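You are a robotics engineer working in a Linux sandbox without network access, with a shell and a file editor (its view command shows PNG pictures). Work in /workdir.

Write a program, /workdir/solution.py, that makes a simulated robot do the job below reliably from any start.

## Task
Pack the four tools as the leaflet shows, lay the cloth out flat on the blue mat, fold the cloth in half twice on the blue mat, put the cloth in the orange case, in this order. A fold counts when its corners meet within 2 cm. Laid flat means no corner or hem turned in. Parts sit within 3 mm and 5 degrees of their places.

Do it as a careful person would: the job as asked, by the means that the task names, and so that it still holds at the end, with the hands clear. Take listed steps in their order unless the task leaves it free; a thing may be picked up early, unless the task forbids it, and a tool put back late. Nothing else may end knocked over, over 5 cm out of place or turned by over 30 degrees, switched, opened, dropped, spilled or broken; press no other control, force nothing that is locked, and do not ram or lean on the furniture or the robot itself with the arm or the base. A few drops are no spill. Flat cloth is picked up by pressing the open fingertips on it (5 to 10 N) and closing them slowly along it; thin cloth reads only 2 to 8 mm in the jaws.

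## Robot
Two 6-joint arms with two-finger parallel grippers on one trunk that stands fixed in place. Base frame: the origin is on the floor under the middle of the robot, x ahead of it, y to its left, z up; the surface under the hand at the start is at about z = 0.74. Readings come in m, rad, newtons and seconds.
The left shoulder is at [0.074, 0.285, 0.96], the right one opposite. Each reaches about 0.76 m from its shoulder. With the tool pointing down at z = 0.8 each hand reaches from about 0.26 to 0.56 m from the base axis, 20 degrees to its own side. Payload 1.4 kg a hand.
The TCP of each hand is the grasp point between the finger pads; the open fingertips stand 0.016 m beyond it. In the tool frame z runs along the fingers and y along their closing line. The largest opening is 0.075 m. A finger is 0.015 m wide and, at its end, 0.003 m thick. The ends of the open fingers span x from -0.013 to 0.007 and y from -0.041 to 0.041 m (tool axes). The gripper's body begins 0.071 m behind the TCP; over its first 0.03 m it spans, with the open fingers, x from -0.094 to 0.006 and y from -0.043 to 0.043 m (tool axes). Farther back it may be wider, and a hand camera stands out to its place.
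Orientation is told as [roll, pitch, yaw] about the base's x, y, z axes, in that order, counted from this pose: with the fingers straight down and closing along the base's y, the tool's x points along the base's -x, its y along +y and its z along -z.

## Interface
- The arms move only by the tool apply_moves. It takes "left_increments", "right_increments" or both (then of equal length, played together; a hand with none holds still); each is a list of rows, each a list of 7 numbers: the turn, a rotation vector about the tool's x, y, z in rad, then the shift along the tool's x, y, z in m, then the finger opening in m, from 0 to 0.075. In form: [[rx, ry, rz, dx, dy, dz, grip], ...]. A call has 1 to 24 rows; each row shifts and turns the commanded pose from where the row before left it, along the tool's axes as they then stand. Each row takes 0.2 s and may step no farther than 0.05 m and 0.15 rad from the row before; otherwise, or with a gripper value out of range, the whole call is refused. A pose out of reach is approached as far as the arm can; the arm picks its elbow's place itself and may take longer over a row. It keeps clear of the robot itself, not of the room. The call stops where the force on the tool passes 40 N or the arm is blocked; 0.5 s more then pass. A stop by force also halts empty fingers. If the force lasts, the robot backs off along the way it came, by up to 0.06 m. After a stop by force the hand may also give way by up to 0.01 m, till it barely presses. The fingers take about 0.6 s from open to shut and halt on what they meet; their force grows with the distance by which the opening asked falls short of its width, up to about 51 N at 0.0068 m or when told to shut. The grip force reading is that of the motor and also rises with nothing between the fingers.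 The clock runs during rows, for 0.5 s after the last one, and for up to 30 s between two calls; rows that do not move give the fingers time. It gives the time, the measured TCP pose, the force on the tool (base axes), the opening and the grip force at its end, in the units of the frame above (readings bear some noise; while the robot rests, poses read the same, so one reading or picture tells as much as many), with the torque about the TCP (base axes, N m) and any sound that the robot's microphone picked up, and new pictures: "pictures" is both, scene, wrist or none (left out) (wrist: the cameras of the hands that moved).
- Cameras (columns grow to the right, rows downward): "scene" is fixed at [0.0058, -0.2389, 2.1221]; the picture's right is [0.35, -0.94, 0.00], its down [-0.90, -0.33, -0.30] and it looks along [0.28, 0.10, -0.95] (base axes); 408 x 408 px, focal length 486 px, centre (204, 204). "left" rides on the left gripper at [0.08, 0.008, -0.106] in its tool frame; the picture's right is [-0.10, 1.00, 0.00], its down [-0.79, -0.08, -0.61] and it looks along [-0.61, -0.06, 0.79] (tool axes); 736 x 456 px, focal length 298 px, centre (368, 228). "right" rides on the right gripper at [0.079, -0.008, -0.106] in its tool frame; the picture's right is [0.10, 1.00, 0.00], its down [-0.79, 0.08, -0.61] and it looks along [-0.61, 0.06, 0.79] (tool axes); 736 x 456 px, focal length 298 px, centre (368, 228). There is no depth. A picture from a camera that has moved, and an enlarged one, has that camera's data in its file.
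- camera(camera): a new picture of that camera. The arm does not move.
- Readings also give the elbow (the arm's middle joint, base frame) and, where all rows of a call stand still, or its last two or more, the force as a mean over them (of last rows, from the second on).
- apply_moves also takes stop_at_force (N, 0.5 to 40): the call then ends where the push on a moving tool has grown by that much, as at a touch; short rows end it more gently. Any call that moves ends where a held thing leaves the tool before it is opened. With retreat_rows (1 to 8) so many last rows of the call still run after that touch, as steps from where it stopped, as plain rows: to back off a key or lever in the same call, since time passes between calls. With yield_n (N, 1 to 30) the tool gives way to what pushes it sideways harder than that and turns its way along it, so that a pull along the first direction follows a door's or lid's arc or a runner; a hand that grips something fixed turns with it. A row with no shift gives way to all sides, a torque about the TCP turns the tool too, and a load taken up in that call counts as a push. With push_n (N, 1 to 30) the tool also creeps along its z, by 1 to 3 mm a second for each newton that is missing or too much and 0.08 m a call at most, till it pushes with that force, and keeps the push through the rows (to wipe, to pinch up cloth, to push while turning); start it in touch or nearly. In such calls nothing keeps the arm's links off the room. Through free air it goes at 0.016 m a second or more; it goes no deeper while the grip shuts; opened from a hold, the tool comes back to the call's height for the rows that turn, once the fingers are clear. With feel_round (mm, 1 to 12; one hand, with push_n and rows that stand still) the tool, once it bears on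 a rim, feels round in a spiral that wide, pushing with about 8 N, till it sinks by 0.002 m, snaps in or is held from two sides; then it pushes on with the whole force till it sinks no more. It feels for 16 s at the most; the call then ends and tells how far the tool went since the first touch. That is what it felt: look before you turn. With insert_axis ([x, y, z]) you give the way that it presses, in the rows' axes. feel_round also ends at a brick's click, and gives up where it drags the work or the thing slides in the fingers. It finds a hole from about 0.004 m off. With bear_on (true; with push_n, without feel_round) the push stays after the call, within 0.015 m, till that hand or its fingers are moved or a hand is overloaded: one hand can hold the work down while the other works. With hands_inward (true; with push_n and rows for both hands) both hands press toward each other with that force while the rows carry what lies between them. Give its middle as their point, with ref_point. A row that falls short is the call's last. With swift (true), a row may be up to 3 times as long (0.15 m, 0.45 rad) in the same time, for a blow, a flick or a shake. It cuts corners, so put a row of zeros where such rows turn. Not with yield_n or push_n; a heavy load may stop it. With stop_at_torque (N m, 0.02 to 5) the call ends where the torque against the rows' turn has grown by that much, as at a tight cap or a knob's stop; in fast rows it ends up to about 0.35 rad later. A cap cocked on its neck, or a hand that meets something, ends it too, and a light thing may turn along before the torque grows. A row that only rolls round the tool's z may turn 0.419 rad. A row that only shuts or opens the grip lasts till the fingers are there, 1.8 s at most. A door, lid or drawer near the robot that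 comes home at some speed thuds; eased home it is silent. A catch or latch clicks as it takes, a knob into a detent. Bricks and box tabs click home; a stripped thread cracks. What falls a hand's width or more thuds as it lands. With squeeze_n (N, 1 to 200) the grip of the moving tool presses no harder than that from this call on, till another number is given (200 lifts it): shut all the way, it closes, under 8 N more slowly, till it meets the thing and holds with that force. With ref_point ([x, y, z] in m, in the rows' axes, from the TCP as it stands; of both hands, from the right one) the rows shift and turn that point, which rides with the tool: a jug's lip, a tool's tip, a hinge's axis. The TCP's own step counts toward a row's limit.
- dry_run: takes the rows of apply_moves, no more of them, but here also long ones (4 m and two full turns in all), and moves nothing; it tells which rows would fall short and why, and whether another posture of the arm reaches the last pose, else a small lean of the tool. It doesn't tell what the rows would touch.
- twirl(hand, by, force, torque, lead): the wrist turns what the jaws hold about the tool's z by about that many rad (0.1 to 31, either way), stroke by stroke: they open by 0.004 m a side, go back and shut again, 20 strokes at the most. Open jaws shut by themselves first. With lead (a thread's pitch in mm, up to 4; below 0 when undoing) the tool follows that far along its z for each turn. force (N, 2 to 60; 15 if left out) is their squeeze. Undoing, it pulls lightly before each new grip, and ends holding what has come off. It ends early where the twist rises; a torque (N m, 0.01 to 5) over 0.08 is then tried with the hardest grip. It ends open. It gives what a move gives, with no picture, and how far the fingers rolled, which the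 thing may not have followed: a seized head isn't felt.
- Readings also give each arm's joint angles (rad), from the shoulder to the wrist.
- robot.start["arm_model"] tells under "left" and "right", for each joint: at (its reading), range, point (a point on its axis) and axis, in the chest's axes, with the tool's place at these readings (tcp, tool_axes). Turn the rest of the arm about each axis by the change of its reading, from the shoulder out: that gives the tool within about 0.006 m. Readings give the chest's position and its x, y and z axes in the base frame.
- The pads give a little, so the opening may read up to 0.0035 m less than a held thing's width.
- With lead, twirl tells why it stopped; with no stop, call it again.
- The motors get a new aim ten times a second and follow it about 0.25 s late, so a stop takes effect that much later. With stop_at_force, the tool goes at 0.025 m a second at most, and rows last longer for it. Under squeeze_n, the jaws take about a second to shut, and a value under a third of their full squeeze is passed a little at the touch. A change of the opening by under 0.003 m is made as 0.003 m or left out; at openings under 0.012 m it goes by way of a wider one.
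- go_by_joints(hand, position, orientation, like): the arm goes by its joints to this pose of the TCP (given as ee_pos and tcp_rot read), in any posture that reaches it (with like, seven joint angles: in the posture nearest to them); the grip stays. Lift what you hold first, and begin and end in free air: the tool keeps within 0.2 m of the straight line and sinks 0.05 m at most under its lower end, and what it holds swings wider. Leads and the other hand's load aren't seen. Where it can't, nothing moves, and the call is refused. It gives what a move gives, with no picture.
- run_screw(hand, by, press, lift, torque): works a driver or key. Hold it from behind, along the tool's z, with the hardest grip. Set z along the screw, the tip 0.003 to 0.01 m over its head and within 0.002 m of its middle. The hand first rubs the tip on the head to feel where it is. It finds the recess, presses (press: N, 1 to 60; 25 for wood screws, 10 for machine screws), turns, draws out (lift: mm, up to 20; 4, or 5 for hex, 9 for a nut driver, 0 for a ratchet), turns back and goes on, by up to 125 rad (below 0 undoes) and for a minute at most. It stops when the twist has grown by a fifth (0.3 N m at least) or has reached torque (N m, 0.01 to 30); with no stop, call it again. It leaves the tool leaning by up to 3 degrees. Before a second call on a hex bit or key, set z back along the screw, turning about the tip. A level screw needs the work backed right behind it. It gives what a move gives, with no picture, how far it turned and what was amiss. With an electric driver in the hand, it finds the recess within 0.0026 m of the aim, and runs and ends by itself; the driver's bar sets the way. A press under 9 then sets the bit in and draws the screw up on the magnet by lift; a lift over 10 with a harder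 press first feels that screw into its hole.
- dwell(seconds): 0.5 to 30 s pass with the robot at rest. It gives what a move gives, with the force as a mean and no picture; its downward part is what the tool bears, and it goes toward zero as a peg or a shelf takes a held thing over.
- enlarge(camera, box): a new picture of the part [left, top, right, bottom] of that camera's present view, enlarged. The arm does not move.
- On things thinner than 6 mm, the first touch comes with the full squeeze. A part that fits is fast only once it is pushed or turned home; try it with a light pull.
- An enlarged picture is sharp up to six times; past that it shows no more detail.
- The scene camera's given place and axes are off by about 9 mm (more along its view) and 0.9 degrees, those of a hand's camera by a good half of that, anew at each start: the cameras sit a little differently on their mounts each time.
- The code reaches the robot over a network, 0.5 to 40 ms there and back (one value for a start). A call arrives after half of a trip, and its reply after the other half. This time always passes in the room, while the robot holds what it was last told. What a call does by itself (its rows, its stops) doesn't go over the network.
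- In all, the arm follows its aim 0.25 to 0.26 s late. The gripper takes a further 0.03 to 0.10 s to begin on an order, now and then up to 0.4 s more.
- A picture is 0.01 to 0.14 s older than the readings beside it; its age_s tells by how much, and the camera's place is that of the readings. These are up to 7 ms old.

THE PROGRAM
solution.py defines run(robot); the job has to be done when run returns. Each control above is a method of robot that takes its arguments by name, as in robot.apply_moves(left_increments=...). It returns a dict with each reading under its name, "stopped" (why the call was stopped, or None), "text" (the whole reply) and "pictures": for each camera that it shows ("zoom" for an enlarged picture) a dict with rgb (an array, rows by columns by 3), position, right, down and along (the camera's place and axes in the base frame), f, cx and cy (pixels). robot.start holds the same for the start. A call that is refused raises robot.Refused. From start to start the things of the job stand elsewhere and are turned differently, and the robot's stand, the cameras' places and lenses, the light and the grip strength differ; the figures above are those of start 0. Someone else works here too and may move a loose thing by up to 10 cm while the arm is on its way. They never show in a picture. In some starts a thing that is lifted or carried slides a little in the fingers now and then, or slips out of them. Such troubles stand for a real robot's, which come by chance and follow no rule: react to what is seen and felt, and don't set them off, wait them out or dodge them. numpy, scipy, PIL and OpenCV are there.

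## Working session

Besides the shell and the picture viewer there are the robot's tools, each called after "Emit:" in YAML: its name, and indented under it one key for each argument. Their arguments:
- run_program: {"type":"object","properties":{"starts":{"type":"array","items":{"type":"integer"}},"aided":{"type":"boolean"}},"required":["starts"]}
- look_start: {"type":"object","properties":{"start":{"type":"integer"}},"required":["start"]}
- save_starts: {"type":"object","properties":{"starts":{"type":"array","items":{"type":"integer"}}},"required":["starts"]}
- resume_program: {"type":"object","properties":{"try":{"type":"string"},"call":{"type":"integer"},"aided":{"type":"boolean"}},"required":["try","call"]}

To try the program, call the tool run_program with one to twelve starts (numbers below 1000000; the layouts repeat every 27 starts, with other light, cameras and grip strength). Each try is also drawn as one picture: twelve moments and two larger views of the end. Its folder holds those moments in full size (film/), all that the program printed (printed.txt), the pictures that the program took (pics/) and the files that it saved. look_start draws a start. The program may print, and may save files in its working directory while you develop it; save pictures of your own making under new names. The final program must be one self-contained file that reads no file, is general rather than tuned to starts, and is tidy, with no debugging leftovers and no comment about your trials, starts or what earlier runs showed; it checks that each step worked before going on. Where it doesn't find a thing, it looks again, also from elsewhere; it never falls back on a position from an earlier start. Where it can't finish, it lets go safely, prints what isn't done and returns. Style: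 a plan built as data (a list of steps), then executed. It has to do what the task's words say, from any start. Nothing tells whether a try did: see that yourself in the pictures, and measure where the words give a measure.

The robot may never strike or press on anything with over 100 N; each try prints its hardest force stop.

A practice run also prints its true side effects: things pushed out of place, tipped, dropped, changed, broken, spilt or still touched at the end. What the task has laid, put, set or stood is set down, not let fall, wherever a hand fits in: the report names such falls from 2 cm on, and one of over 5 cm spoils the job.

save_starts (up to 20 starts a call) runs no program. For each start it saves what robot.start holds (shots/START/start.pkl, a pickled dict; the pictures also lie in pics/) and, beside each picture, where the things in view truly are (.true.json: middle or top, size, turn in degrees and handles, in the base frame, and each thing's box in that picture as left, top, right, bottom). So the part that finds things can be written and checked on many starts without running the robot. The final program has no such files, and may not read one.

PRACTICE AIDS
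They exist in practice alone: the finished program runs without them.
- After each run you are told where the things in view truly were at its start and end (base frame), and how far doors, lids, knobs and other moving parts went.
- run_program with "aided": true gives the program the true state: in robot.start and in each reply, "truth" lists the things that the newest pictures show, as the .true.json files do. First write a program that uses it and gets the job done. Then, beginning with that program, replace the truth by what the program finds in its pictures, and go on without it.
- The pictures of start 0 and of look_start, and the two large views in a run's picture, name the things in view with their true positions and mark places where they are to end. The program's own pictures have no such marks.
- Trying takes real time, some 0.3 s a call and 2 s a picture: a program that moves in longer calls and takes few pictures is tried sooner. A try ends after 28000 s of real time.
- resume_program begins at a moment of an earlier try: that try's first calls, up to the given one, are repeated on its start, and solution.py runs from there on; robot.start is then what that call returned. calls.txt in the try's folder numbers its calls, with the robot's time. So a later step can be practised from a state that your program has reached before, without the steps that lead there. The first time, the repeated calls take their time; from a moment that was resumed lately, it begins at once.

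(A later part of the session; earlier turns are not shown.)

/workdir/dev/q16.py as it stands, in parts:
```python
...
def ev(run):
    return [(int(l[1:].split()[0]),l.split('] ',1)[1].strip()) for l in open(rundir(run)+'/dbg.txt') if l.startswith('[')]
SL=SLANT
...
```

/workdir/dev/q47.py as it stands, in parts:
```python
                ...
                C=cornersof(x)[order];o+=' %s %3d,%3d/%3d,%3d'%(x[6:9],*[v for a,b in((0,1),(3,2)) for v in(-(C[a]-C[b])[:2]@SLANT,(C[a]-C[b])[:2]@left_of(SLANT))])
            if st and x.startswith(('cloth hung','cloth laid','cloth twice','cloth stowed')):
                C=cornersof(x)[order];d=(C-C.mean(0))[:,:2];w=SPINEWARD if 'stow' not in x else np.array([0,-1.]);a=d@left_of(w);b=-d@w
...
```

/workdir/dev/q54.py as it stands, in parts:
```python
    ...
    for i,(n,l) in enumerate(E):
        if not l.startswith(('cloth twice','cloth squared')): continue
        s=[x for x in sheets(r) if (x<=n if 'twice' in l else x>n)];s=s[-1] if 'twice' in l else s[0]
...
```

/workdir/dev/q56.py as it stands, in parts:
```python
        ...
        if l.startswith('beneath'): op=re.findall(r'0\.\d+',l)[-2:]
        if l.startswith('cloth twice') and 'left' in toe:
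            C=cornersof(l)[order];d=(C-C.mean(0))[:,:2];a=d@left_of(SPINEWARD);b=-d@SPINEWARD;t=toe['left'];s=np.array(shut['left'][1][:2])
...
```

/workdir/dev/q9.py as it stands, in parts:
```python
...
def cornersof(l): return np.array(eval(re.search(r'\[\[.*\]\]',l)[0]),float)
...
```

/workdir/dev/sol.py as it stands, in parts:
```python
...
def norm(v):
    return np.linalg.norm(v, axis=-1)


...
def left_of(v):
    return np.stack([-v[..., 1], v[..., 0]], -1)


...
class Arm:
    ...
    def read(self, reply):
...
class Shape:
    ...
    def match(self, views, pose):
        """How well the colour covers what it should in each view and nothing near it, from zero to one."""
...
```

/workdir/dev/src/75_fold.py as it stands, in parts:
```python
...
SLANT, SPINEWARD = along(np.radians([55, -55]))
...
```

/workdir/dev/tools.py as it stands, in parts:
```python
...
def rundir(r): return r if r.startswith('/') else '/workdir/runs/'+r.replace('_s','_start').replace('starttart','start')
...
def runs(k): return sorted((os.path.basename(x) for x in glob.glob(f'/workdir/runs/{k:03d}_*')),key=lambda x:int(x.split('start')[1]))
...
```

Emit:
run_program:
  starts: [400,401,402,403,404,405,406,407,408,409,410,411]
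  aided: true

```text
start 400: the program ran to its end; ended at 569 s after 375 calls; force stops 0; side effects: none; picture: runs/075_start400/film.png
truly, at the start (base frame, m): screen spray middle [0.534, -0.602, 0.793], turned 158.0 degrees; module puller middle [0.628, -0.546, 0.772], turned -159.0 degrees; dusting brush middle [0.564, -0.457, 0.785], turned 24.0 degrees; pocket torch middle [0.606, -0.399, 0.782], turned 108.0 degrees; cloth middle [0.333, 0.251, 0.763], its own corners [[0.256, 0.331, 0.742], [0.29, 0.271, 0.74], [0.358, 0.16, 0.742], [0.368, 0.308, 0.741]], 18% lying open; blue mat top [0.36, -0.09, 0.742], turned -90.0 degrees; orange case top [0.288, -0.425, 0.744], turned -90.0 degrees; service case middle [0.325, -0.425, 0.758], turned -90.0 degrees; brush holder middle [0.52, -0.395, 0.749], turned -90.0 degrees; case leaflet middle [0.689, -0.146, 0.873], turned -97.0 degrees
truly, at the end (base frame, m): screen spray middle [0.429, -0.347, 0.797], turned 120.0 degrees; module puller middle [0.429, -0.406, 0.776], turned -90.0 degrees; dusting brush middle [0.429, -0.46, 0.789], turned 0.0 degrees; pocket torch middle [0.429, -0.506, 0.786], turned 114.0 degrees; cloth middle [0.286, -0.426, 0.748], its own corners [[0.21, -0.344, 0.745], [0.226, -0.35, 0.745], [0.216, -0.353, 0.75], [0.219, -0.347, 0.753]], 26% lying open; blue mat top [0.36, -0.09, 0.742], turned -90.0 degrees; orange case top [0.288, -0.425, 0.744], turned -90.0 degrees; service case middle [0.325, -0.425, 0.758], turned -90.0 degrees; brush holder middle [0.52, -0.395, 0.749], turned -90.0 degrees; scrap tray middle [0.38, 0.495, 0.755], turned -90.0 degrees; case leaflet middle [0.689, -0.146, 0.873], turned -97.0 degrees
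All done.

start 401: the program ran to its end; ended at 888 s after 586 calls; force stops 0; side effects: none; picture: runs/075_start401/film.png
truly, at the start (base frame, m): screen spray middle [0.633, -0.362, 0.793], turned 127.0 degrees; module puller middle [0.416, -0.48, 0.772], turned -17.0 degrees; dusting brush middle [0.629, -0.458, 0.785], turned 120.0 degrees; pocket torch middle [0.555, -0.366, 0.782], turned 77.0 degrees; cloth middle [0.424, 0.349, 0.757], its own corners [[0.296, 0.376, 0.742], [0.36, 0.335, 0.741], [0.488, 0.299, 0.741], [0.553, 0.45, 0.741]], 32% lying open; blue mat top [0.36, 0.01, 0.742], turned -90.0 degrees; orange case top [0.288, -0.325, 0.744], turned -90.0 degrees; service case middle [0.325, -0.325, 0.758], turned -90.0 degrees; brush holder middle [0.52, -0.295, 0.749], turned -90.0 degrees
truly, at the end (base frame, m): screen spray middle [0.429, -0.246, 0.797], turned 84.0 degrees; module puller middle [0.429, -0.306, 0.776], turned 90.0 degrees; dusting brush middle [0.429, -0.36, 0.789], turned -180.0 degrees; pocket torch middle [0.429, -0.404, 0.786], turned 8.0 degrees; cloth middle [0.283, -0.334, 0.747], its own corners [[0.207, -0.262, 0.745], [0.217, -0.258, 0.756], [0.214, -0.257, 0.756], [0.209, -0.264, 0.748]], 27% lying open; blue mat top [0.36, 0.01, 0.742], turned -90.0 degrees; orange case top [0.288, -0.325, 0.744], turned -90.0 degrees; brush holder middle [0.52, -0.295, 0.749], turned -90.0 degrees; service case middle [0.325, -0.325, 0.758], turned -90.0 degrees; scrap tray middle [0.38, 0.595, 0.755], turned -90.0 degrees
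Could not fold the cloth again: the doubled cloth could not be pinched.
All done.

start 402: the program ran to its end; ended at 1507 s after 893 calls; force stops 0; side effects: none; picture: runs/075_start402/film.png
truly, at the start (base frame, m): screen spray middle [0.551, -0.387, 0.793], turned 126.0 degrees; module puller middle [0.625, -0.238, 0.772], turned 83.0 degrees; dusting brush middle [0.664, -0.347, 0.785], turned -76.0 degrees; pocket torch middle [0.454, -0.479, 0.782], turned 60.0 degrees; cloth middle [0.367, 0.409, 0.761], its own corners [[0.255, 0.433, 0.749], [0.311, 0.387, 0.741], [0.437, 0.345, 0.741], [0.418, 0.51, 0.743]], 23% lying open; blue mat top [0.36, 0.06, 0.742], turned -90.0 degrees; orange case top [0.288, -0.275, 0.744], turned -90.0 degrees; service case middle [0.325, -0.275, 0.758], turned -90.0 degrees; brush holder middle [0.52, -0.245, 0.749], turned -90.0 degrees; case leaflet middle [0.699, 0.057, 0.873], turned -96.0 degrees
truly, at the end (base frame, m): screen spray middle [0.429, -0.198, 0.797], turned -143.0 degrees; module puller middle [0.429, -0.255, 0.776], turned 90.0 degrees; dusting brush middle [0.429, -0.31, 0.789], turned 0.0 degrees; pocket torch middle [0.429, -0.355, 0.786], turned -9.0 degrees; cloth middle [0.387, 0.07, 0.745], its own corners [[0.526, -0.1, 0.745], [0.545, 0.203, 0.755], [0.242, 0.236, 0.754], [0.234, -0.065, 0.752]], 92% lying open; blue mat top [0.36, 0.06, 0.742], turned -90.0 degrees; orange case top [0.288, -0.275, 0.744], turned -90.0 degrees; service case middle [0.325, -0.275, 0.758], turned -90.0 degrees; brush holder middle [0.52, -0.245, 0.749], turned -90.0 degrees; case leaflet middle [0.699, 0.057, 0.873], turned -96.0 degrees
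Could not neaten the folded cloth: the fold is not neat.
Could not lay the cloth out flat: the cloth does not lie flat.
Not done: lay the cloth out flat; fold the cloth once; fold the cloth again; neaten the folded cloth; put the cloth in the case; check the cloth in the case; check the tools in the case.

start 403: the program ran to its end; ended at 1539 s after 905 calls; force stops 0; side effects: none; picture: runs/075_start403/film.png
truly, at the start (base frame, m): screen spray middle [0.729, -0.4, 0.793], turned 149.0 degrees; module puller middle [0.536, -0.54, 0.772], turned 120.0 degrees; dusting brush middle [0.585, -0.384, 0.785], turned -17.0 degrees; pocket torch middle [0.596, -0.29, 0.782], turned 98.0 degrees; cloth middle [0.357, 0.32, 0.757], its own corners [[0.227, 0.315, 0.745], [0.3, 0.292, 0.74], [0.446, 0.263, 0.743], [0.423, 0.455, 0.741]], 33% lying open; blue mat top [0.36, -0.04, 0.742], turned -90.0 degrees; orange case top [0.288, -0.375, 0.744], turned -90.0 degrees; service case middle [0.325, -0.375, 0.758], turned -90.0 degrees; brush holder middle [0.52, -0.345, 0.749], turned -90.0 degrees; case leaflet middle [0.689, -0.037, 0.873], turned -91.0 degrees
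truly, at the end (base frame, m): screen spray middle [0.428, -0.298, 0.797], turned 88.0 degrees; module puller middle [0.429, -0.355, 0.776], turned 90.0 degrees; dusting brush middle [0.428, -0.409, 0.789], turned -1.0 degrees; pocket torch middle [0.429, -0.454, 0.786], turned 33.0 degrees; cloth middle [0.439, -0.033, 0.753], its own corners [[0.35, -0.157, 0.744], [0.539, -0.119, 0.742], [0.525, 0.122, 0.743], [0.356, 0.072, 0.749]], 49% lying open; blue mat top [0.36, -0.04, 0.742], turned -90.0 degrees; orange case top [0.288, -0.375, 0.744], turned -90.0 degrees; case leaflet middle [0.689, -0.037, 0.873], turned -91.0 degrees; brush holder middle [0.52, -0.345, 0.749], turned -90.0 degrees; service case middle [0.325, -0.375, 0.758], turned -90.0 degrees
Could not fold the cloth again: the doubled cloth could not be pinched.
Could not lay the cloth out flat: the cloth does not lie flat.
Not done: lay the cloth out flat; fold the cloth once; fold the cloth again; neaten the folded cloth; put the cloth in the case; check the cloth in the case; check the tools in the case.

start 404: the program ran to its end; ended at 689 s after 444 calls; force stops 1, the hardest at 40 N; side effects: none; picture: runs/075_start404/film.png
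truly, at the start (base frame, m): screen spray middle [0.534, -0.427, 0.793], turned -83.0 degrees; module puller middle [0.615, -0.276, 0.772], turned -4.0 degrees; dusting brush middle [0.611, -0.469, 0.785], turned -36.0 degrees; pocket torch middle [0.614, -0.409, 0.782], turned 124.0 degrees; cloth middle [0.438, 0.325, 0.756], its own corners [[0.316, 0.374, 0.745], [0.363, 0.317, 0.741], [0.488, 0.264, 0.742], [0.545, 0.433, 0.741]], 34% lying open; blue mat top [0.36, 0.01, 0.742], turned -90.0 degrees; orange case top [0.288, -0.325, 0.744], turned -90.0 degrees; service case middle [0.325, -0.325, 0.758], turned -90.0 degrees; brush holder middle [0.52, -0.295, 0.749], turned -90.0 degrees; case leaflet middle [0.701, -0.003, 0.873], turned -90.0 degrees
truly, at the end (base frame, m): screen spray middle [0.429, -0.247, 0.797], turned 11.0 degrees; module puller middle [0.427, -0.306, 0.776], turned -90.0 degrees; dusting brush middle [0.429, -0.36, 0.789], turned 0.0 degrees; pocket torch middle [0.428, -0.406, 0.786], turned 157.0 degrees; cloth middle [0.283, -0.329, 0.748], its own corners [[0.217, -0.255, 0.746], [0.204, -0.254, 0.745], [0.208, -0.262, 0.761], [0.218, -0.256, 0.745]], 26% lying open; blue mat top [0.36, 0.01, 0.742], turned -90.0 degrees; brush holder middle [0.52, -0.295, 0.749], turned -90.0 degrees; service case middle [0.325, -0.325, 0.758], turned -90.0 degrees; case leaflet middle [0.701, -0.003, 0.873], turned -90.0 degrees
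All done.

start 405: the program ran to its end; ended at 1367 s after 824 calls; force stops 1, the hardest at 40 N; side effects: none; picture: runs/075_start405/film.png
truly, at the start (base frame, m): screen spray middle [0.665, -0.349, 0.793], turned -167.0 degrees; module puller middle [0.572, -0.466, 0.772], turned -30.0 degrees; dusting brush middle [0.666, -0.402, 0.785], turned -168.0 degrees; pocket torch middle [0.651, -0.279, 0.782], turned -7.0 degrees; cloth middle [0.4, 0.343, 0.761], its own corners [[0.296, 0.388, 0.741], [0.339, 0.332, 0.741], [0.467, 0.281, 0.741], [0.442, 0.427, 0.741]], 21% lying open; blue mat top [0.41, 0.01, 0.742], turned -90.0 degrees; orange case top [0.338, -0.325, 0.744], turned -90.0 degrees; service case middle [0.375, -0.325, 0.758], turned -90.0 degrees; brush holder middle [0.57, -0.295, 0.749], turned -90.0 degrees
truly, at the end (base frame, m): screen spray middle [0.479, -0.247, 0.797], turned -127.0 degrees; module puller middle [0.479, -0.306, 0.776], turned -90.0 degrees; dusting brush middle [0.479, -0.359, 0.789], turned 180.0 degrees; pocket torch middle [0.479, -0.405, 0.786], turned -8.0 degrees; cloth middle [0.336, -0.322, 0.748], its own corners [[0.259, -0.251, 0.745], [0.26, -0.248, 0.745], [0.267, -0.247, 0.754], [0.266, -0.254, 0.744]], 24% lying open; blue mat top [0.41, 0.01, 0.742], turned -90.0 degrees; orange case top [0.338, -0.325, 0.744], turned -90.0 degrees; brush holder middle [0.57, -0.295, 0.749], turned -90.0 degrees; service case middle [0.375, -0.325, 0.758], turned -90.0 degrees; scrap tray middle [0.43, 0.595, 0.755], turned -90.0 degrees; case leaflet middle [0.749, -0.03, 0.873], turned -90.0 degrees
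Could not neaten the folded cloth: the fold is not neat.
Could not fold the cloth again: the doubled cloth could not be pinched.
All done.

start 406: the program ran to its end; ended at 1415 s after 834 calls; force stops 1, the hardest at 40 N; side effects: none; picture: runs/075_start406/film.png
truly, at the start (base frame, m): screen spray middle [0.656, -0.237, 0.793], turned 81.0 degrees; module puller middle [0.583, -0.346, 0.772], turned -49.0 degrees; dusting brush middle [0.631, -0.41, 0.785], turned -160.0 degrees; pocket torch middle [0.659, -0.366, 0.782], turned -173.0 degrees; cloth middle [0.431, 0.388, 0.759], its own corners [[0.314, 0.406, 0.746], [0.386, 0.361, 0.741], [0.518, 0.342, 0.742], [0.492, 0.508, 0.741]], 24% lying open; blue mat top [0.41, 0.06, 0.742], turned -90.0 degrees; orange case top [0.338, -0.275, 0.744], turned -90.0 degrees; service case middle [0.375, -0.275, 0.758], turned -90.0 degrees; brush holder middle [0.57, -0.245, 0.749], turned -90.0 degrees
truly, at the end (base frame, m): screen spray middle [0.479, -0.197, 0.797], turned 79.0 degrees; module puller middle [0.48, -0.256, 0.776], turned -90.0 degrees; dusting brush middle [0.48, -0.309, 0.789], turned -180.0 degrees; pocket torch middle [0.48, -0.356, 0.786], turned -133.0 degrees; cloth middle [0.346, -0.287, 0.749], its own corners [[0.28, -0.207, 0.747], [0.281, -0.215, 0.745], [0.274, -0.204, 0.745], [0.298, -0.202, 0.746]], 24% lying open; blue mat top [0.41, 0.06, 0.742], turned -90.0 degrees; orange case top [0.339, -0.275, 0.744], turned -90.0 degrees; service case middle [0.376, -0.275, 0.758], turned -90.0 degrees; brush holder middle [0.57, -0.245, 0.749], turned -90.0 degrees; scrap tray middle [0.43, 0.645, 0.755], turned -90.0 degrees
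Could not neaten the folded cloth: the fold is not neat.
All done.

start 407: the program ran to its end; ended at 713 s after 518 calls; force stops 0; side effects: none; picture: runs/075_start407/film.png
truly, at the start (base frame, m): screen spray middle [0.632, -0.193, 0.793], turned 69.0 degrees; module puller middle [0.444, -0.443, 0.772], turned 116.0 degrees; dusting brush middle [0.7, -0.346, 0.785], turned -54.0 degrees; pocket torch middle [0.633, -0.304, 0.782], turned 54.0 degrees; cloth middle [0.461, 0.434, 0.763], its own corners [[0.353, 0.464, 0.741], [0.417, 0.401, 0.74], [0.546, 0.362, 0.741], [0.45, 0.505, 0.741]], 22% lying open; blue mat top [0.41, 0.06, 0.742], turned -90.0 degrees; orange case top [0.338, -0.275, 0.744], turned -90.0 degrees; service case middle [0.375, -0.275, 0.758], turned -90.0 degrees; brush holder middle [0.57, -0.245, 0.749], turned -90.0 degrees
truly, at the end (base frame, m): screen spray middle [0.479, -0.197, 0.797], turned 116.0 degrees; module puller middle [0.478, -0.255, 0.776], turned 90.0 degrees; dusting brush middle [0.479, -0.309, 0.789], turned -180.0 degrees; pocket torch middle [0.478, -0.354, 0.786], turned -78.0 degrees; cloth middle [0.348, -0.296, 0.748], its own corners [[0.276, -0.217, 0.753], [0.276, -0.219, 0.751], [0.278, -0.224, 0.746], [0.285, -0.226, 0.744]], 26% lying open; blue mat top [0.41, 0.06, 0.742], turned -90.0 degrees; orange case top [0.338, -0.275, 0.744], turned -90.0 degrees; brush holder middle [0.57, -0.245, 0.749], turned -90.0 degrees; service case middle [0.375, -0.275, 0.758], turned -90.0 degrees; case leaflet middle [0.773, -0.053, 0.873], turned -89.0 degrees; scrap tray middle [0.43, 0.645, 0.755], turned -90.0 degrees
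T the pocket torch does not go into its pocket
T the pocket torch does not go into its pocket
All done.

start 408: the program ran to its end; ended at 1515 s after 850 calls; force stops 1, the hardest at 40 N; side effects: none; picture: runs/075_start408/film.png
truly, at the start (base frame, m): screen spray middle [0.679, -0.375, 0.793], turned 37.0 degrees; module puller middle [0.414, -0.425, 0.772], turned -51.0 degrees; dusting brush middle [0.527, -0.386, 0.785], turned 127.0 degrees; pocket torch middle [0.65, -0.131, 0.782], turned -123.0 degrees; cloth middle [0.403, 0.462, 0.76], its own corners [[0.29, 0.493, 0.741], [0.358, 0.43, 0.741], [0.481, 0.433, 0.741], [0.425, 0.594, 0.751]], 25% lying open; blue mat top [0.36, 0.11, 0.742], turned -90.0 degrees; orange case top [0.288, -0.225, 0.744], turned -90.0 degrees; service case middle [0.325, -0.225, 0.758], turned -90.0 degrees; brush holder middle [0.52, -0.195, 0.749], turned -90.0 degrees
truly, at the end (base frame, m): screen spray middle [0.428, -0.148, 0.797], turned 23.0 degrees; module puller middle [0.429, -0.205, 0.776], turned 90.0 degrees; dusting brush middle [0.429, -0.258, 0.789], turned -180.0 degrees; pocket torch middle [0.429, -0.305, 0.786], turned -97.0 degrees; cloth middle [0.365, 0.102, 0.75], its own corners [[0.492, 0.231, 0.743], [0.244, 0.224, 0.743], [0.261, -0.054, 0.743], [0.499, -0.002, 0.759]], 72% lying open; blue mat top [0.36, 0.11, 0.742], turned -90.0 degrees; orange case top [0.288, -0.225, 0.744], turned -90.0 degrees; service case middle [0.325, -0.225, 0.758], turned -90.0 degrees; brush holder middle [0.52, -0.195, 0.749], turned -90.0 degrees; case leaflet middle [0.704, 0.135, 0.873], turned -89.0 degrees
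Could not neaten the folded cloth: the fold is not neat.
Could not lay the cloth out flat: the cloth does not lie flat.
Not done: lay the cloth out flat; fold the cloth once; fold the cloth again; neaten the folded cloth; put the cloth in the case; check the cloth in the case; check the tools in the case.

start 409: the program ran to its end; ended at 958 s after 625 calls; force stops 0; side effects: none; picture: runs/075_start409/film.png
truly, at the start (base frame, m): screen spray middle [0.429, -0.578, 0.793], turned 92.0 degrees; module puller middle [0.602, -0.431, 0.772], turned 47.0 degrees; dusting brush middle [0.635, -0.226, 0.785], turned 140.0 degrees; pocket torch middle [0.656, -0.344, 0.782], turned -3.0 degrees; cloth middle [0.375, 0.283, 0.759], its own corners [[0.329, 0.377, 0.741], [0.322, 0.293, 0.743], [0.361, 0.163, 0.743], [0.421, 0.362, 0.741]], 21% lying open; blue mat top [0.41, -0.04, 0.742], turned -90.0 degrees; orange case top [0.338, -0.375, 0.744], turned -90.0 degrees; service case middle [0.375, -0.375, 0.758], turned -90.0 degrees
truly, at the end (base frame, m): screen spray middle [0.479, -0.297, 0.797], turned 51.0 degrees; module puller middle [0.479, -0.356, 0.776], turned 90.0 degrees; dusting brush middle [0.479, -0.41, 0.789], turned -179.0 degrees; pocket torch middle [0.478, -0.455, 0.786], turned 86.0 degrees; cloth middle [0.339, -0.384, 0.748], its own corners [[0.273, -0.306, 0.755], [0.268, -0.31, 0.755], [0.267, -0.311, 0.746], [0.274, -0.314, 0.744]], 25% lying open; blue mat top [0.41, -0.04, 0.742], turned -90.0 degrees; orange case top [0.338, -0.375, 0.744], turned -90.0 degrees; service case middle [0.375, -0.375, 0.758], turned -90.0 degrees; brush holder middle [0.57, -0.345, 0.749], turned -90.0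 degrees; scrap tray middle [0.43, 0.545, 0.755], turned -90.0 degrees; case leaflet middle [0.769, -0.08, 0.873], turned -90.0 degrees
All done.

start 410: the program ran to its end; ended at 817 s after 517 calls; force stops 0; side effects: none; picture: runs/075_start410/film.png
truly, at the start (base frame, m): screen spray middle [0.62, -0.267, 0.793], turned 22.0 degrees; module puller middle [0.521, -0.38, 0.772], turned 48.0 degrees; dusting brush middle [0.577, -0.115, 0.785], turned -111.0 degrees; pocket torch middle [0.522, -0.126, 0.782], turned -96.0 degrees; cloth middle [0.312, 0.448, 0.758], its own corners [[0.193, 0.48, 0.745], [0.262, 0.43, 0.74], [0.358, 0.338, 0.741], [0.316, 0.527, 0.741]], 23% lying open; blue mat top [0.36, 0.11, 0.742], turned -90.0 degrees; orange case top [0.288, -0.225, 0.744], turned -90.0 degrees; service case middle [0.325, -0.225, 0.758], turned -90.0 degrees; brush holder middle [0.52, -0.195, 0.749], turned -90.0 degrees; case leaflet middle [0.714, 0.059, 0.873], turned -90.0 degrees
truly, at the end (base frame, m): screen spray middle [0.429, -0.147, 0.797], turned 98.0 degrees; module puller middle [0.429, -0.205, 0.776], turned 90.0 degrees; dusting brush middle [0.429, -0.26, 0.789], turned 0.0 degrees; pocket torch middle [0.429, -0.304, 0.786], turned 169.0 degrees; cloth middle [0.287, -0.225, 0.747], its own corners [[0.219, -0.146, 0.753], [0.215, -0.15, 0.745], [0.214, -0.154, 0.745], [0.224, -0.15, 0.759]], 26% lying open; blue mat top [0.36, 0.11, 0.742], turned -90.0 degrees; orange case top [0.288, -0.225, 0.744], turned -90.0 degrees; brush holder middle [0.52, -0.195, 0.749], turned -90.0 degrees; service case middle [0.325, -0.225, 0.758], turned -90.0 degrees; case leaflet middle [0.714, 0.059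, 0.873], turned -90.0 degrees
T the module puller slipped out of the fingers
T the module puller slipped out of the fingers
All done.

start 411: the program ran to its end; ended at 656 s after 396 calls; force stops 0; side effects: none; picture: runs/075_start411/film.png
truly, at the start (base frame, m): screen spray middle [0.571, -0.488, 0.793], turned 163.0 degrees; module puller middle [0.749, -0.353, 0.772], turned -27.0 degrees; dusting brush middle [0.598, -0.424, 0.785], turned 156.0 degrees; pocket torch middle [0.376, -0.491, 0.782], turned 157.0 degrees; cloth middle [0.391, 0.401, 0.76], its own corners [[0.288, 0.435, 0.741], [0.347, 0.375, 0.741], [0.472, 0.389, 0.741], [0.39, 0.488, 0.741]], 22% lying open; blue mat top [0.41, 0.01, 0.742], turned -90.0 degrees; orange case top [0.338, -0.325, 0.744], turned -90.0 degrees; service case middle [0.375, -0.325, 0.758], turned -90.0 degrees; brush holder middle [0.57, -0.295, 0.749], turned -90.0 degrees
truly, at the end (base frame, m): screen spray middle [0.474, -0.247, 0.797], turned 147.0 degrees; module puller middle [0.473, -0.306, 0.776], turned -90.0 degrees; dusting brush middle [0.405, -0.358, 0.779], turned 0.0 degrees; pocket torch middle [0.376, -0.491, 0.782], turned 157.0 degrees; cloth middle [0.391, 0.401, 0.76], its own corners [[0.288, 0.435, 0.741], [0.347, 0.375, 0.741], [0.472, 0.389, 0.741], [0.39, 0.488, 0.741]], 22% lying open; blue mat top [0.41, 0.01, 0.742], turned -90.0 degrees; orange case top [0.332, -0.324, 0.744], turned -90.0 degrees; service case middle [0.369, -0.324, 0.758], turned -90.0 degrees; brush holder middle [0.57, -0.295, 0.749], turned -90.0 degrees; scrap tray middle [0.43, 0.595, 0.755], turned -90.0 degrees
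T the dusting brush has been moved
T the dusting brush has been moved
T the dusting brush has been moved
T the dusting brush has been moved
T the dusting brush has been moved
Could not pack the dusting brush: the dusting brush could not be packed.
T the dusting brush has been moved
T the dusting brush has been moved
T the dusting brush has been moved
T the dusting brush has been moved
T the dusting brush has been moved
T the dusting brush has been moved
Could not pack the dusting brush: the dusting brush could not be packed.
Not done: pack the dusting brush; pack the pocket torch; lay the cloth out flat; fold the cloth once; fold the cloth again; neaten the folded cloth; put the cloth in the case; check the cloth in the case; check the tools in the case.
```

```bash
cd /workdir/dev; cp -r src src_075; cat > q59.py <<'E'
from q16 import *
import re
for r in runs(int(sys.argv[1])):
    L=open(rundir(r)+'/dbg.txt').read().splitlines();o=[];first=True
    for l in L:
        m=re.match(r'\[(\d+) (\d+)s (\d+)r\] (.*)',l)
        if not m: continue
        n,t,rr,x=m.groups()
        if x.startswith('sides') and first: o.append(f'cloth@{t}');first=False
        if x=='FLAT': o.append(f'FLAT@{t}')
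        if x.startswith(('cloth once','cloth twice','cloth stowed')):
            C=cornersof(x);g=max(norm((a-b)[:2]) for a in C for b in C) if 'once' not in x else min(max(norm(C[0]-C[j]),norm(C[2]-C[4-j])) for j in(1,3));o.append(f'{x[6:9]}{g:.0f}')
        if x.startswith('cloth squared'): o.append('SQ')
        if x.startswith('untidy'): v=np.array(re.findall(r'-?[\d.]+',x)[:5],float);o.append(f'({v.max():.2f}{"wlsba"[v.argmax()]})')
        if x.startswith('beneath'): o.append(x.replace(' ','').replace('0.0','.0'))
        if x.startswith('TROUBLE') and not first: o.append('T:'+re.sub(r"Trouble\('|the |cloth ",'',x[8:])[:16])
    print(r[-3:],' '.join(o),f'end {t}s {rr}r')
E
python q59.py 75
```

```text
400 cloth@210 FLAT@413 onc11 (0.72a) beneath0.14[.002,.002] twi22 (1.60s) twi23 (0.99s) sto17 end 569s 1531r
401 cloth@189 FLAT@519 onc10 (0.59b) beneath0.46[.0013,.0] T:doubled could no FLAT@738 onc16 (0.99b) beneath.02[.0058,.0024] twi20 (1.09b) twi15 (0.59b) sto11 end 888s 2540r
402 cloth@226 T:could not be pin FLAT@889 onc7 (0.82a) beneath0.15[.0018,.0024] twi17 (1.93w) SQ twi23 (2.12w) T:fold is not neat T:does not lie fla end 1507s 4554r
403 cloth@195 FLAT@505 onc15 (0.89a) beneath1.0[.002,.0] T:doubled could no T:slipped out of f T:could not be pin T:does not lie fla end 1540s 5285r
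404 cloth@189 T:slipped out of f T:could not be pin FLAT@543 onc23 (0.91b) beneath0.14[.0017,.0028] twi19 (0.64b) twi17 (0.69s) sto14 end 689s 2074r
405 cloth@178 FLAT@462 onc16 (0.95b) beneath0.58[.0018,.0013] twi158 (4.20w) SQ twi149 (5.34w) T:fold is not neat FLAT@1062 onc19 (0.63w) beneath0.94[.0031,.0005] T:doubled could no FLAT@1206 onc15 (0.67w) beneath0.33[.0021,.0026] twi26 (0.65b) twi26 (0.59l) sto9 end 1367s 4317r
406 cloth@207 FLAT@608 onc12 (0.57b) beneath0.16[.0019,.0026] twi14 (1.21s) twi15 (2.27s) T:fold is not neat T:could not be pin FLAT@1255 onc6 (0.53b) beneath0.43[.0019,.0033] twi42 (0.83s) twi30 (0.73s) sto24 end 1415s 4506r
407 cloth@363 FLAT@556 onc14 (0.75a) beneath0.2[.0017,.0032] twi28 (0.54b) twi28 (0.79b) sto13 end 713s 1860r
408 cloth@190 FLAT@811 onc23 (0.81b) beneath0.52[.0015,.0022] twi43 (4.80b) SQ twi31 (4.31b) T:fold is not neat T:slipped out of f T:does not lie fla end 1515s 4907r
409 cloth@228 FLAT@801 onc10 (0.96b) beneath0.25[.0016,.0031] twi18 (1.24s) twi15 (0.82b) sto8 end 958s 2707r
410 cloth@251 FLAT@674 onc8 (0.67b) beneath0.21[.0053,.0024] twi15 (0.55b) twi14 (0.60b) sto11 end 817s 2283r
411  end 656s 1083r
```

```bash
cd /workdir/dev; grep -v "register\|travel\|viewp\|settle" /workdir/runs/075_start411/dbg.txt | cut -c1-150 | awk '/grip dusting/{f=1} f' | head -48; grep -h "STOP" /workdir/runs/075_start40[4568]/dbg.txt | grep -i force | cut -c1-140
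```

```text
[119 167s 301r] grip dusting brush 0.54 [-20.  25.] 0.013 False 0.0
[121 170s 305r] seen [0.98] off [ 3.1 -0.2 -0.2] 5.5
[123 171s 307r] seen [0.99] off [ 3.4 -0.  -0.4] 6.0
[128 176s 312r] gripped 0.0116 [-0.9  0.1  1.5]
[130 177s 315r] held 0.36 0.46 0 0.0117 off [-3.1 -0.2 10.9] -1.0 true [265 -99  29] yaw 163.0 tilt 23
[132 179s 319r] held 0.41 0.51 0 0.0117 off [-3.2 -0.6 10.5] -0.8 true [140 -37  43] yaw -180.0 tilt 23
[139 184s 327r] over off [-4.1 -1.3  9.8] -1.0 true [143 -34  22] yaw -179.0 tilt 23
[141 186s 330r] dipped 0.0303 [ 1.7 -0.2 -0.9] true [144 -34  21] yaw -179.0 tilt 24
[142 187s 332r] dipped 0.0299 [ 1.9 -0.4 -1.3] true [144 -34  21] yaw -179.0 tilt 24
[144 189s 336r] held 0.41 0.51 0 0.0117 off [-3.2 -1.  10.4] -1.1 true [140 -34  34] yaw -179.0 tilt 23
[151 194s 344r] over off [-3.8 -0.2  9.7] -0.1 true [142 -35  23] yaw -180.0 tilt 23
[153 195s 347r] dipped 0.0304 [ 2.6 -0.3 -1.8] true [144 -34  21] yaw -180.0 tilt 24
[154 197s 350r] dipped 0.03 [ 2.8 -0.3 -2.1] true [144 -34  21] yaw -180.0 tilt 24
[156 198s 353r] held 0.42 0.52 20 0.0117 off [ 2.3 -1.2  9.2] -0.1 true [142 -34  36] yaw -180.0 tilt 24
[162 203s 361r] over off [ 2.9 -0.2  8.5] 0.0 true [132 -35  25] yaw -180.0 tilt 10
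[164 204s 365r] dipped 0.0206 [  2.   -0.1 -12.4] true [134 -34  12] yaw -179.0 tilt 10
[165 206s 368r] sunk 0.0171 true [134 -34  10] yaw -179.0 tilt 10
[166 208s 370r] sunk 0.0144 true [134 -35   8] yaw -180.0 tilt 10
[168 209s 374r] held 0.58 0.72 8 0.0117 off [ 3.9 -1.  -7. ] -0.0 true [134 -35  18] yaw -180.0 tilt 7
[172 212s 379r] over off [ 3.8 -0.8 -7.4] -0.0 true [144 -36  41] yaw -180.0 tilt 9
[174 214s 382r] dipped 0.0226 [  2.7   0.5 -10.5] true [146 -36  31] yaw -180.0 tilt 9
[175 215s 385r] dipped 0.0152 [  2.7   0.9 -17.9] true [146 -35  24] yaw -180.0 tilt 9
[176 216s 388r] sunk 0.0147 true [146 -35  23] yaw -180.0 tilt 9
[178 218s 391r] held 0.79 0.89 0 0.0117 off [ 3.9 -0.  -7.2] 0.0 true [141 -35  37] yaw -180.0 tilt 8
[185 223s 400r] over off [ 3.7 -1.3 -7.9] -0.1 true [141 -32  42] yaw -180.0 tilt 9
[187 225s 403r] dipped 0.0199 [  1.6  -0.5 -13.7] true [142 -33  28] yaw -180.0 tilt 9
[188 226s 406r] sunk 0.0143 true [143 -34  23] yaw -180.0 tilt 9
[189 228s 409r] sunk 0.0135 true [143 -34  23] yaw -180.0 tilt 10
[192 231s 413r] packed [0.14] [ 0.1 -0.  -0. ] [0. 0. 0.] true [ 73 -34 -10] yaw 0.0 tilt 112
[197 238s 425r] find service case (array([0.96, 0.9 ]), 1.0, 'off [ 0.8 -1.8  0.4] -0.5')
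[197 238s 425r] packed [0.08] [ 0.1 -0.  -0. ] [ 0. -0.  0.] true [ 73 -34 -10] yaw 0.0 tilt 112
[197 238s 425r] packed [0.47] [0.  0.9 0.5] [-0.1  0.1 -0.1] true [ 73 -34 -10] yaw 0.0 tilt 112
[208 252s 462r] find dusting brush (array([0.66, 0.66, 0.5 , 0.42, 0.04]), 1.0, 'off [ 24.7 -11.9   6.1] 8.2')
[208 252s 463r] find pocket torch (array([0.96, 0.95, 0.94, 0.94, 0.85]), 1.0, 'off [-0.3 -1.6  0.7] -0.0')
[208 252s 464r] refit dusting brush [0.65 0.   0.5  0.51 0.67] off [ 24.8 -11.9   6.1] 31.3
[208 252s 464r] refit pocket torch [0.96 0.85 0.93 0.93 0.95] off [-0.3 -1.6  0.3] -0.0
[208 252s 464r] grip dusting brush 1.03 [32. -0.] 0.013 False 0.007
[210 272s 482r] seen [0.] off [ 24.  -10.1   6.1] 29.8
[212 274s 484r] TROUBLE the dusting brush has been moved ['move_tool:1656', 'take_tool:1578', 'close_in:1557']
[217 282s 495r] find service case (array([0.96, 0.9 ]), 1.0, 'off [ 1.2 -2.   0.4] -0.5')
[217 282s 495r] packed [0.07] [ 0.1 -0.1 -0. ] [ 0. -0.  0.] true [ 73 -34 -10] yaw 0.0 tilt 112
[217 282s 495r] packed [0.45] [-0.   0.6  0.5] [-0.2  0.  -0. ] true [ 73 -34 -10] yaw 0.0 tilt 112
[228 296s 527r] find dusting brush (array([0.67, 0.66, 0.49, 0.41, 0.06]), 1.0, 'off [ 26.8 -11.3   6. ] 6.4')
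[228 296s 528r] find pocket torch (array([0.96, 0.96, 0.96, 0.93, 0.91]), 1.0, 'off [-0.1 -1.6  1. ] -0.0')
[228 296s 528r] refit dusting brush [0.68 0.   0.5  0.51 0.67] off [ 26.5 -11.9   6.1] 35.8
[228 296s 528r] refit pocket torch [0.96 0.9  0.92 0.95 0.96] off [-0.  -1.7  0.4] -0.0
[228 296s 528r] grip dusting brush 1.05 [36. -0.] 0.013 False 0.007
[230 311s 543r] seen [0.] off [ 25.6 -10.9   6.1] 35.0
[427 663s 1959r] !! STOP stopped in row 6 (right hand): the force on the tool passed its limit at 40 N (the readings are from after the stop
[199 311s 817r] !! STOP stopped in row 8 (left hand): the force on the tool passed its limit at 40 N (the readings are from after the stop);
[596 1006s 3286r] !! STOP stopped in row 9 (right hand): the force on the tool passed its limit at 40 N (the readings are from after the sto
[663 1152s 3783r] !! STOP stopped in row 2 (left hand): the force on the tool passed its limit at 40 N (the readings are from after the stop
```

```bash
cd /workdir/dev; cat > q60.py <<'E'
from q16 import *
for r in runs(int(sys.argv[1])):
    E=ev(r);order=None;out=[]
    for n,l in E:
        if l.startswith('cloth flat '):
            F=cornersof(l);far=F[:,0]>F[:,0].mean();left=F[:,1]>F[:,1].mean();out=[]
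            try: order=[int(np.flatnonzero((far==f)&(left==s))[0]) for f,s in((1,0),(0,0),(0,1),(1,1))]
            except: order=None
        if order and l.startswith('cloth once'):
            C=cornersof(l)[order];out.append('1: %d,%d/%d,%d'%tuple(v for a,b in((0,1),(3,2)) for v in(-(C[a]-C[b])[:2]@SLANT,(C[a]-C[b])[:2]@left_of(SLANT))))
        if order and l.startswith(('cloth twice','cloth taken','cloth stowed','cloth drawn out')):
            C=cornersof(l)[order];w=SPINEWARD if 'stowed' not in l else np.array([0,-1.]);d=(C-C[0])[1:,:2]
            out.append(l[6:9]+' '+' '.join('%d,%d'%(x@left_of(w),-x@w) for x in d)+' z%d'%(C[:,2].max()-743))
        if l.startswith('cloth stowed'): print(r[-3:],' | '.join(out))
E
echo "lateral,length of ob, top, it relative to ib"; python q60.py 75; cat q31.py | head -30
```

```text
lateral,length of ob, top, it relative to ib
400 1: 0,0/-4,0 | twi 20,-7 6,-9 10,-4 z7 | twi 21,-7 4,-9 8,-4 z7 | tak 21,-9 6,-3 8,-1 z6 | sto 16,-6 6,-9 9,-3 z10
401 1: -8,12/-1,1 | twi -5,0 9,13 1,8 z12 | twi -3,-2 7,7 3,6 z9 | tak -3,-8 7,12 3,9 z8 | sto -2,2 8,6 5,7 z13
404 1: -3,-2/8,8 | twi -1,-3 12,4 -5,11 z18 | twi -1,-3 -1,6 -5,12 z14 | tak -1,-7 -2,7 -6,13 z14 | sto 1,-1 -9,-7 -13,1 z18
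405 1: -2,-8/-2,0 | twi 15,-20 14,1 3,1 z13 | twi 15,-20 9,-1 3,2 z11 | tak 16,-22 11,2 4,0 z12 | sto 7,-3 8,4 1,3 z11
406 1: 5,-2/-2,0 | twi 5,-17 41,2 22,5 z12 | twi 4,-14 8,-3 26,6 z3 | tak 3,-18 8,0 26,6 z2 | sto 7,-11 6,-3 24,2 z4
407 1: 2,-8/0,-7 | twi 4,-27 0,0 0,0 z6 | twi 2,-27 -3,-1 0,0 z5 | tak 2,-28 -2,0 0,0 z5 | sto 7,-2 -2,7 -2,5 z10
409 1: -4,-4/1,-6 | twi 3,-7 14,6 7,2 z10 | twi 3,-7 12,4 6,2 z10 | tak 2,-11 11,9 5,6 z8 | sto 7,-3 6,5 1,1 z12
410 1: -6,-1/4,2 | twi 0,-9 13,-1 3,3 z14 | twi 0,-9 9,0 3,3 z12 | tak 1,-10 10,2 4,5 z12 | sto -1,-4 9,0 4,4 z16
from q16 import *
from tools import *
import pickle,sol as S,warnings;warnings.simplefilter("ignore")
def sheet_at(r,n):
    d=pickle.load(open(f'{rundir(r)}/sheet{n:04d}.pkl','rb'));s=S.Sheet.__new__(S.Sheet);s.rim=d['rim'];return s
def story(r):
    E=ev(r);o=[];sh=sheets(r)
    for n,l in E:
        if l.startswith('cloth once'): break
        if l.startswith(('cloth released','cloth stroked','cloth ironed')): C=cornersof(l);op=float(l.split()[-2])
        if l.startswith('FLAT'): o.append(' FLAT')
        if l.startswith('TROUBLE'): o.append(' !'+l[8:30])
        if l.startswith('edge'): o.append('\n LAY')
        if l.startswith('apex'): o.append(' OPEN')
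        if l.startswith('slide'): o.append(' | s'+'%+d%s'%max(((round(float(x)*1000),a) for x,a in zip(l.split(']')[0][7:].split(),'xy')),key=lambda t:abs(t[0])))
        if l.startswith('iron'): o.append((' | IRON' if o[-1][:2]==' a' else '')+' '+l.split()[-2][0]+l.split()[-1][0])
        if l.startswith('checkpoint') and 'spreading' in l and o:
            s=sheet_at(r,max(k for k in sh if k<=n));a=cv2.contourArea((s.rim*1000).astype(np.float32))/308**2
            try:
                q=s.square();L=S.norm(np.roll(q,-1,0)-q);b=[S.norm(s.rim-c).min() for c in q]
                o.append(' a%d'%(a*100)+(' %d/%d b%s'%(308-L[::2].mean()*1000,308-L[1::2].mean()*1000,','.join('%d'%(x*1000) for x in b)) if a>0.8 else ''))
            except Exception as e: o.append(' a%d'%(a*100))
    print(r[:3],r[-3:],''.join(o))
if __name__=='__main__':
  for k in sys.argv[1:]:
    for r in (runs(int(k)) if k.isdigit() else [k]): story(r)
```

```bash
cd /workdir/dev; python q31.py 75 | cut -c1-900
```

```text
075 400  OPEN a76
 LAY a85 33/-1 b6,7,19,11 | s+24x a90 19/2 b11,0,14,9 | IRON rT lT lT a98 2/0 b3,1,9,2 | s-55x a101 -4/0 b3,3,8,1 FLAT
075 401  OPEN a55
 LAY a72
 LAY a82 24/29 b10,1,3,3 | s+32y a81 28/20 b8,5,8,12 | s-55x a85 14/21 b3,7,3,6 | IRON rT lT a91 5/14 b4,1,1,1
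 LAY a93 16/1 b4,11,3,3 | s-55x a97 4/0 b0,9,4,5 | s-22x a96 5/-1 b2,10,5,7 | IRON rT a98 -1/3 b2,10,4,1 FLAT
075 402  !the cloth could not be a18 OPEN a70
 LAY a75
 LAY a84 33/4 b8,4,16,17
 LAY a80 11/47 b4,10,3,1 | s+55y a86 14/20 b3,15,17,9 | IRON rT rT lT lT a83 16/28 b14,7,12,7 | s-42y a82 14/34 b13,22,4,7
 LAY a73
 LAY a81 43/9 b7,6,18,9
 LAY a80 51/6 b16,5,7,1 | s+37x a90 25/0 b17,1,1,5 | IRON rT lT a91 19/4 b9,2,3,2 | s-54x a91 15/4 b15,3,6,3 | IRON rT lT a91 18/4 b8,5,3,2 | s-22x a93 12/3 b10,5,4,2 | IRON rT lT a90 20/4 b11,6,2,2
 LAY a91 22/1 b6,2,2,1 | s-55x a98 -2/1 b5,2,3,0 | s+31x a101 -3/-1 b5,1,1,1 | s-25x a101 -2/-3 b5,1,0,0 FLAT
075 403  OPEN a44
 LAY a90 20/0 b19,2,3,3 | s-37x a92 18/0 b16,5,2,9 | IRON rT lT a93 18/-3 b14,3,4,3 | s+55x a98 -1/0 b9,2,1,23 | IRON rT lT a98 0/0 b17,2,3,18 | s+25x a99 -6/4 b7,2,4,17 | IRON lT a101 -1/-2 b5,5,1,1 | s+25x a101 -5/1 b5,5,1,2 | s-25x a101 -4/-2 b10,5,2,1 | s+25x a101 -5/0 b9,3,2,2 FLAT
075 404  !the cloth slipped out  a26 a13 !the cloth could not be a17 OPEN a65
 LAY a79
 LAY a87 33/0 b11,1,8,12 | s-55x a98 3/-2 b5,10,12,6 | IRON rT lT a97 5/0 b3,5,3,10 | s-34x a100 -3/-1 b4,5,9,8 | IRON lT a99 1/-2 b5,3,9,6 FLAT
075 405  OPEN a63
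 LAY a75
 LAY a85 40/0 b17,7,0,3 | s-55x a92 23/-2 b19,7,1,3 | IRON rT rT lT a94 5/6 b14,10,9,1 | s+55x a99 -1/0 b18,2,3,3 | IRON rT a100 1/-4 b11,2,6,4 | s+60y a95 9/0 b10,0,4,11 FLAT
075 406  OPEN a63
 LAY a61
 LAY a58
 LAY a44 OPEN a87 17/13 b2,2,2,14 | s-55x a99 -3/2 b1,5,10,3 FLAT
075 407  !the pocket torch does  !the pocket torch does  a23 OPEN a46
 LAY a87 23/6 b17,6,10,5 | s+55x a98 -4/5 b8,2,5,4 | s+33x a100 -4/2 b9,1,5,3 | s-40x a100 0/0 b4,1,5,0 FLAT
075 408  OPEN a55
 LAY a58
 LAY a59
 LAY a65
 LAY a76
 LAY a78
 LAY a83 10/32 b3,12,18,14 | s+55y a89 15/8 b2,5,22,22 | IRON rT lT lT a92 1/10 b8,9,14,9 | s+22x a94 -5/13 b6,5,6,10 | IRON lT a95 -1/9 b2,4,5,2 | s-28x a98 -5/7 b1,5,4,5 | s+38x a99 -6/5 b3,2,2,5
 LAY a91 23/-1 b2,1,6,3 | s-48x a91 26/-1 b3,3,5,5 | IRON rT lT a89 27/2 b3,5,3,6 | s+55x a94 11/0 b5,2,1,8 | s+36x a98 -1/2 b8,1,5,7 FLAT
075 409  OPEN a38
 LAY a28
 LAY a44
 LAY a76
 LAY a79 | s-55y a83 24/12 b19,23,7,7 | s-55x a88 5/17 b18,9,21,2 | s+48y a90 15/2 b11,23,16,14
 LAY a82 44/3 b11,8,17,6 | s+55x a98 -2/0 b14,5,18,14 | IRON rT lT lT a99 -1/-1 b8,6,11,2 | s-29x a101 0/-4 b3,6,11,1 | IRON lT a100 -1/-2 b2,4,11,4 | s-25y a98 5/-6 b9,14,2,2 | IRON rT rT a97 2/4 b2,6,0,5
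 LAY a92 24/-2 b2,6,4,0 | s+55x a99 0/-3 b2,2,4,8 FLAT
075 410  !the module puller slip !the module puller slip a22 OPEN a40
 LAY a64
 LAY a51
 LAY a58
 LAY a69
 LAY a82 30/11 b5,5,22,33 | s+43x a92 6/9 b5,5,14,21 | IRON lT lT a98 5/0 b0,3,1,7 | s-46x a99 4/-2 b0,3,1,9 | IRON lT a99 4/-1 b1,5,0,9 | s+55x a100 0/0 b0,3,2,7 FLAT
075 411  !the dusting brush has  !the dusting brush has  !the dusting brush has  !the dusting brush has  !the dusting brush has  !Trouble('the dusting b !the dusting brush has  !the dusting brush has  !the dusting brush has  !the dusting brush has  !the dusting brush has  !the dusting brush has  !Trouble('the dusting b
```

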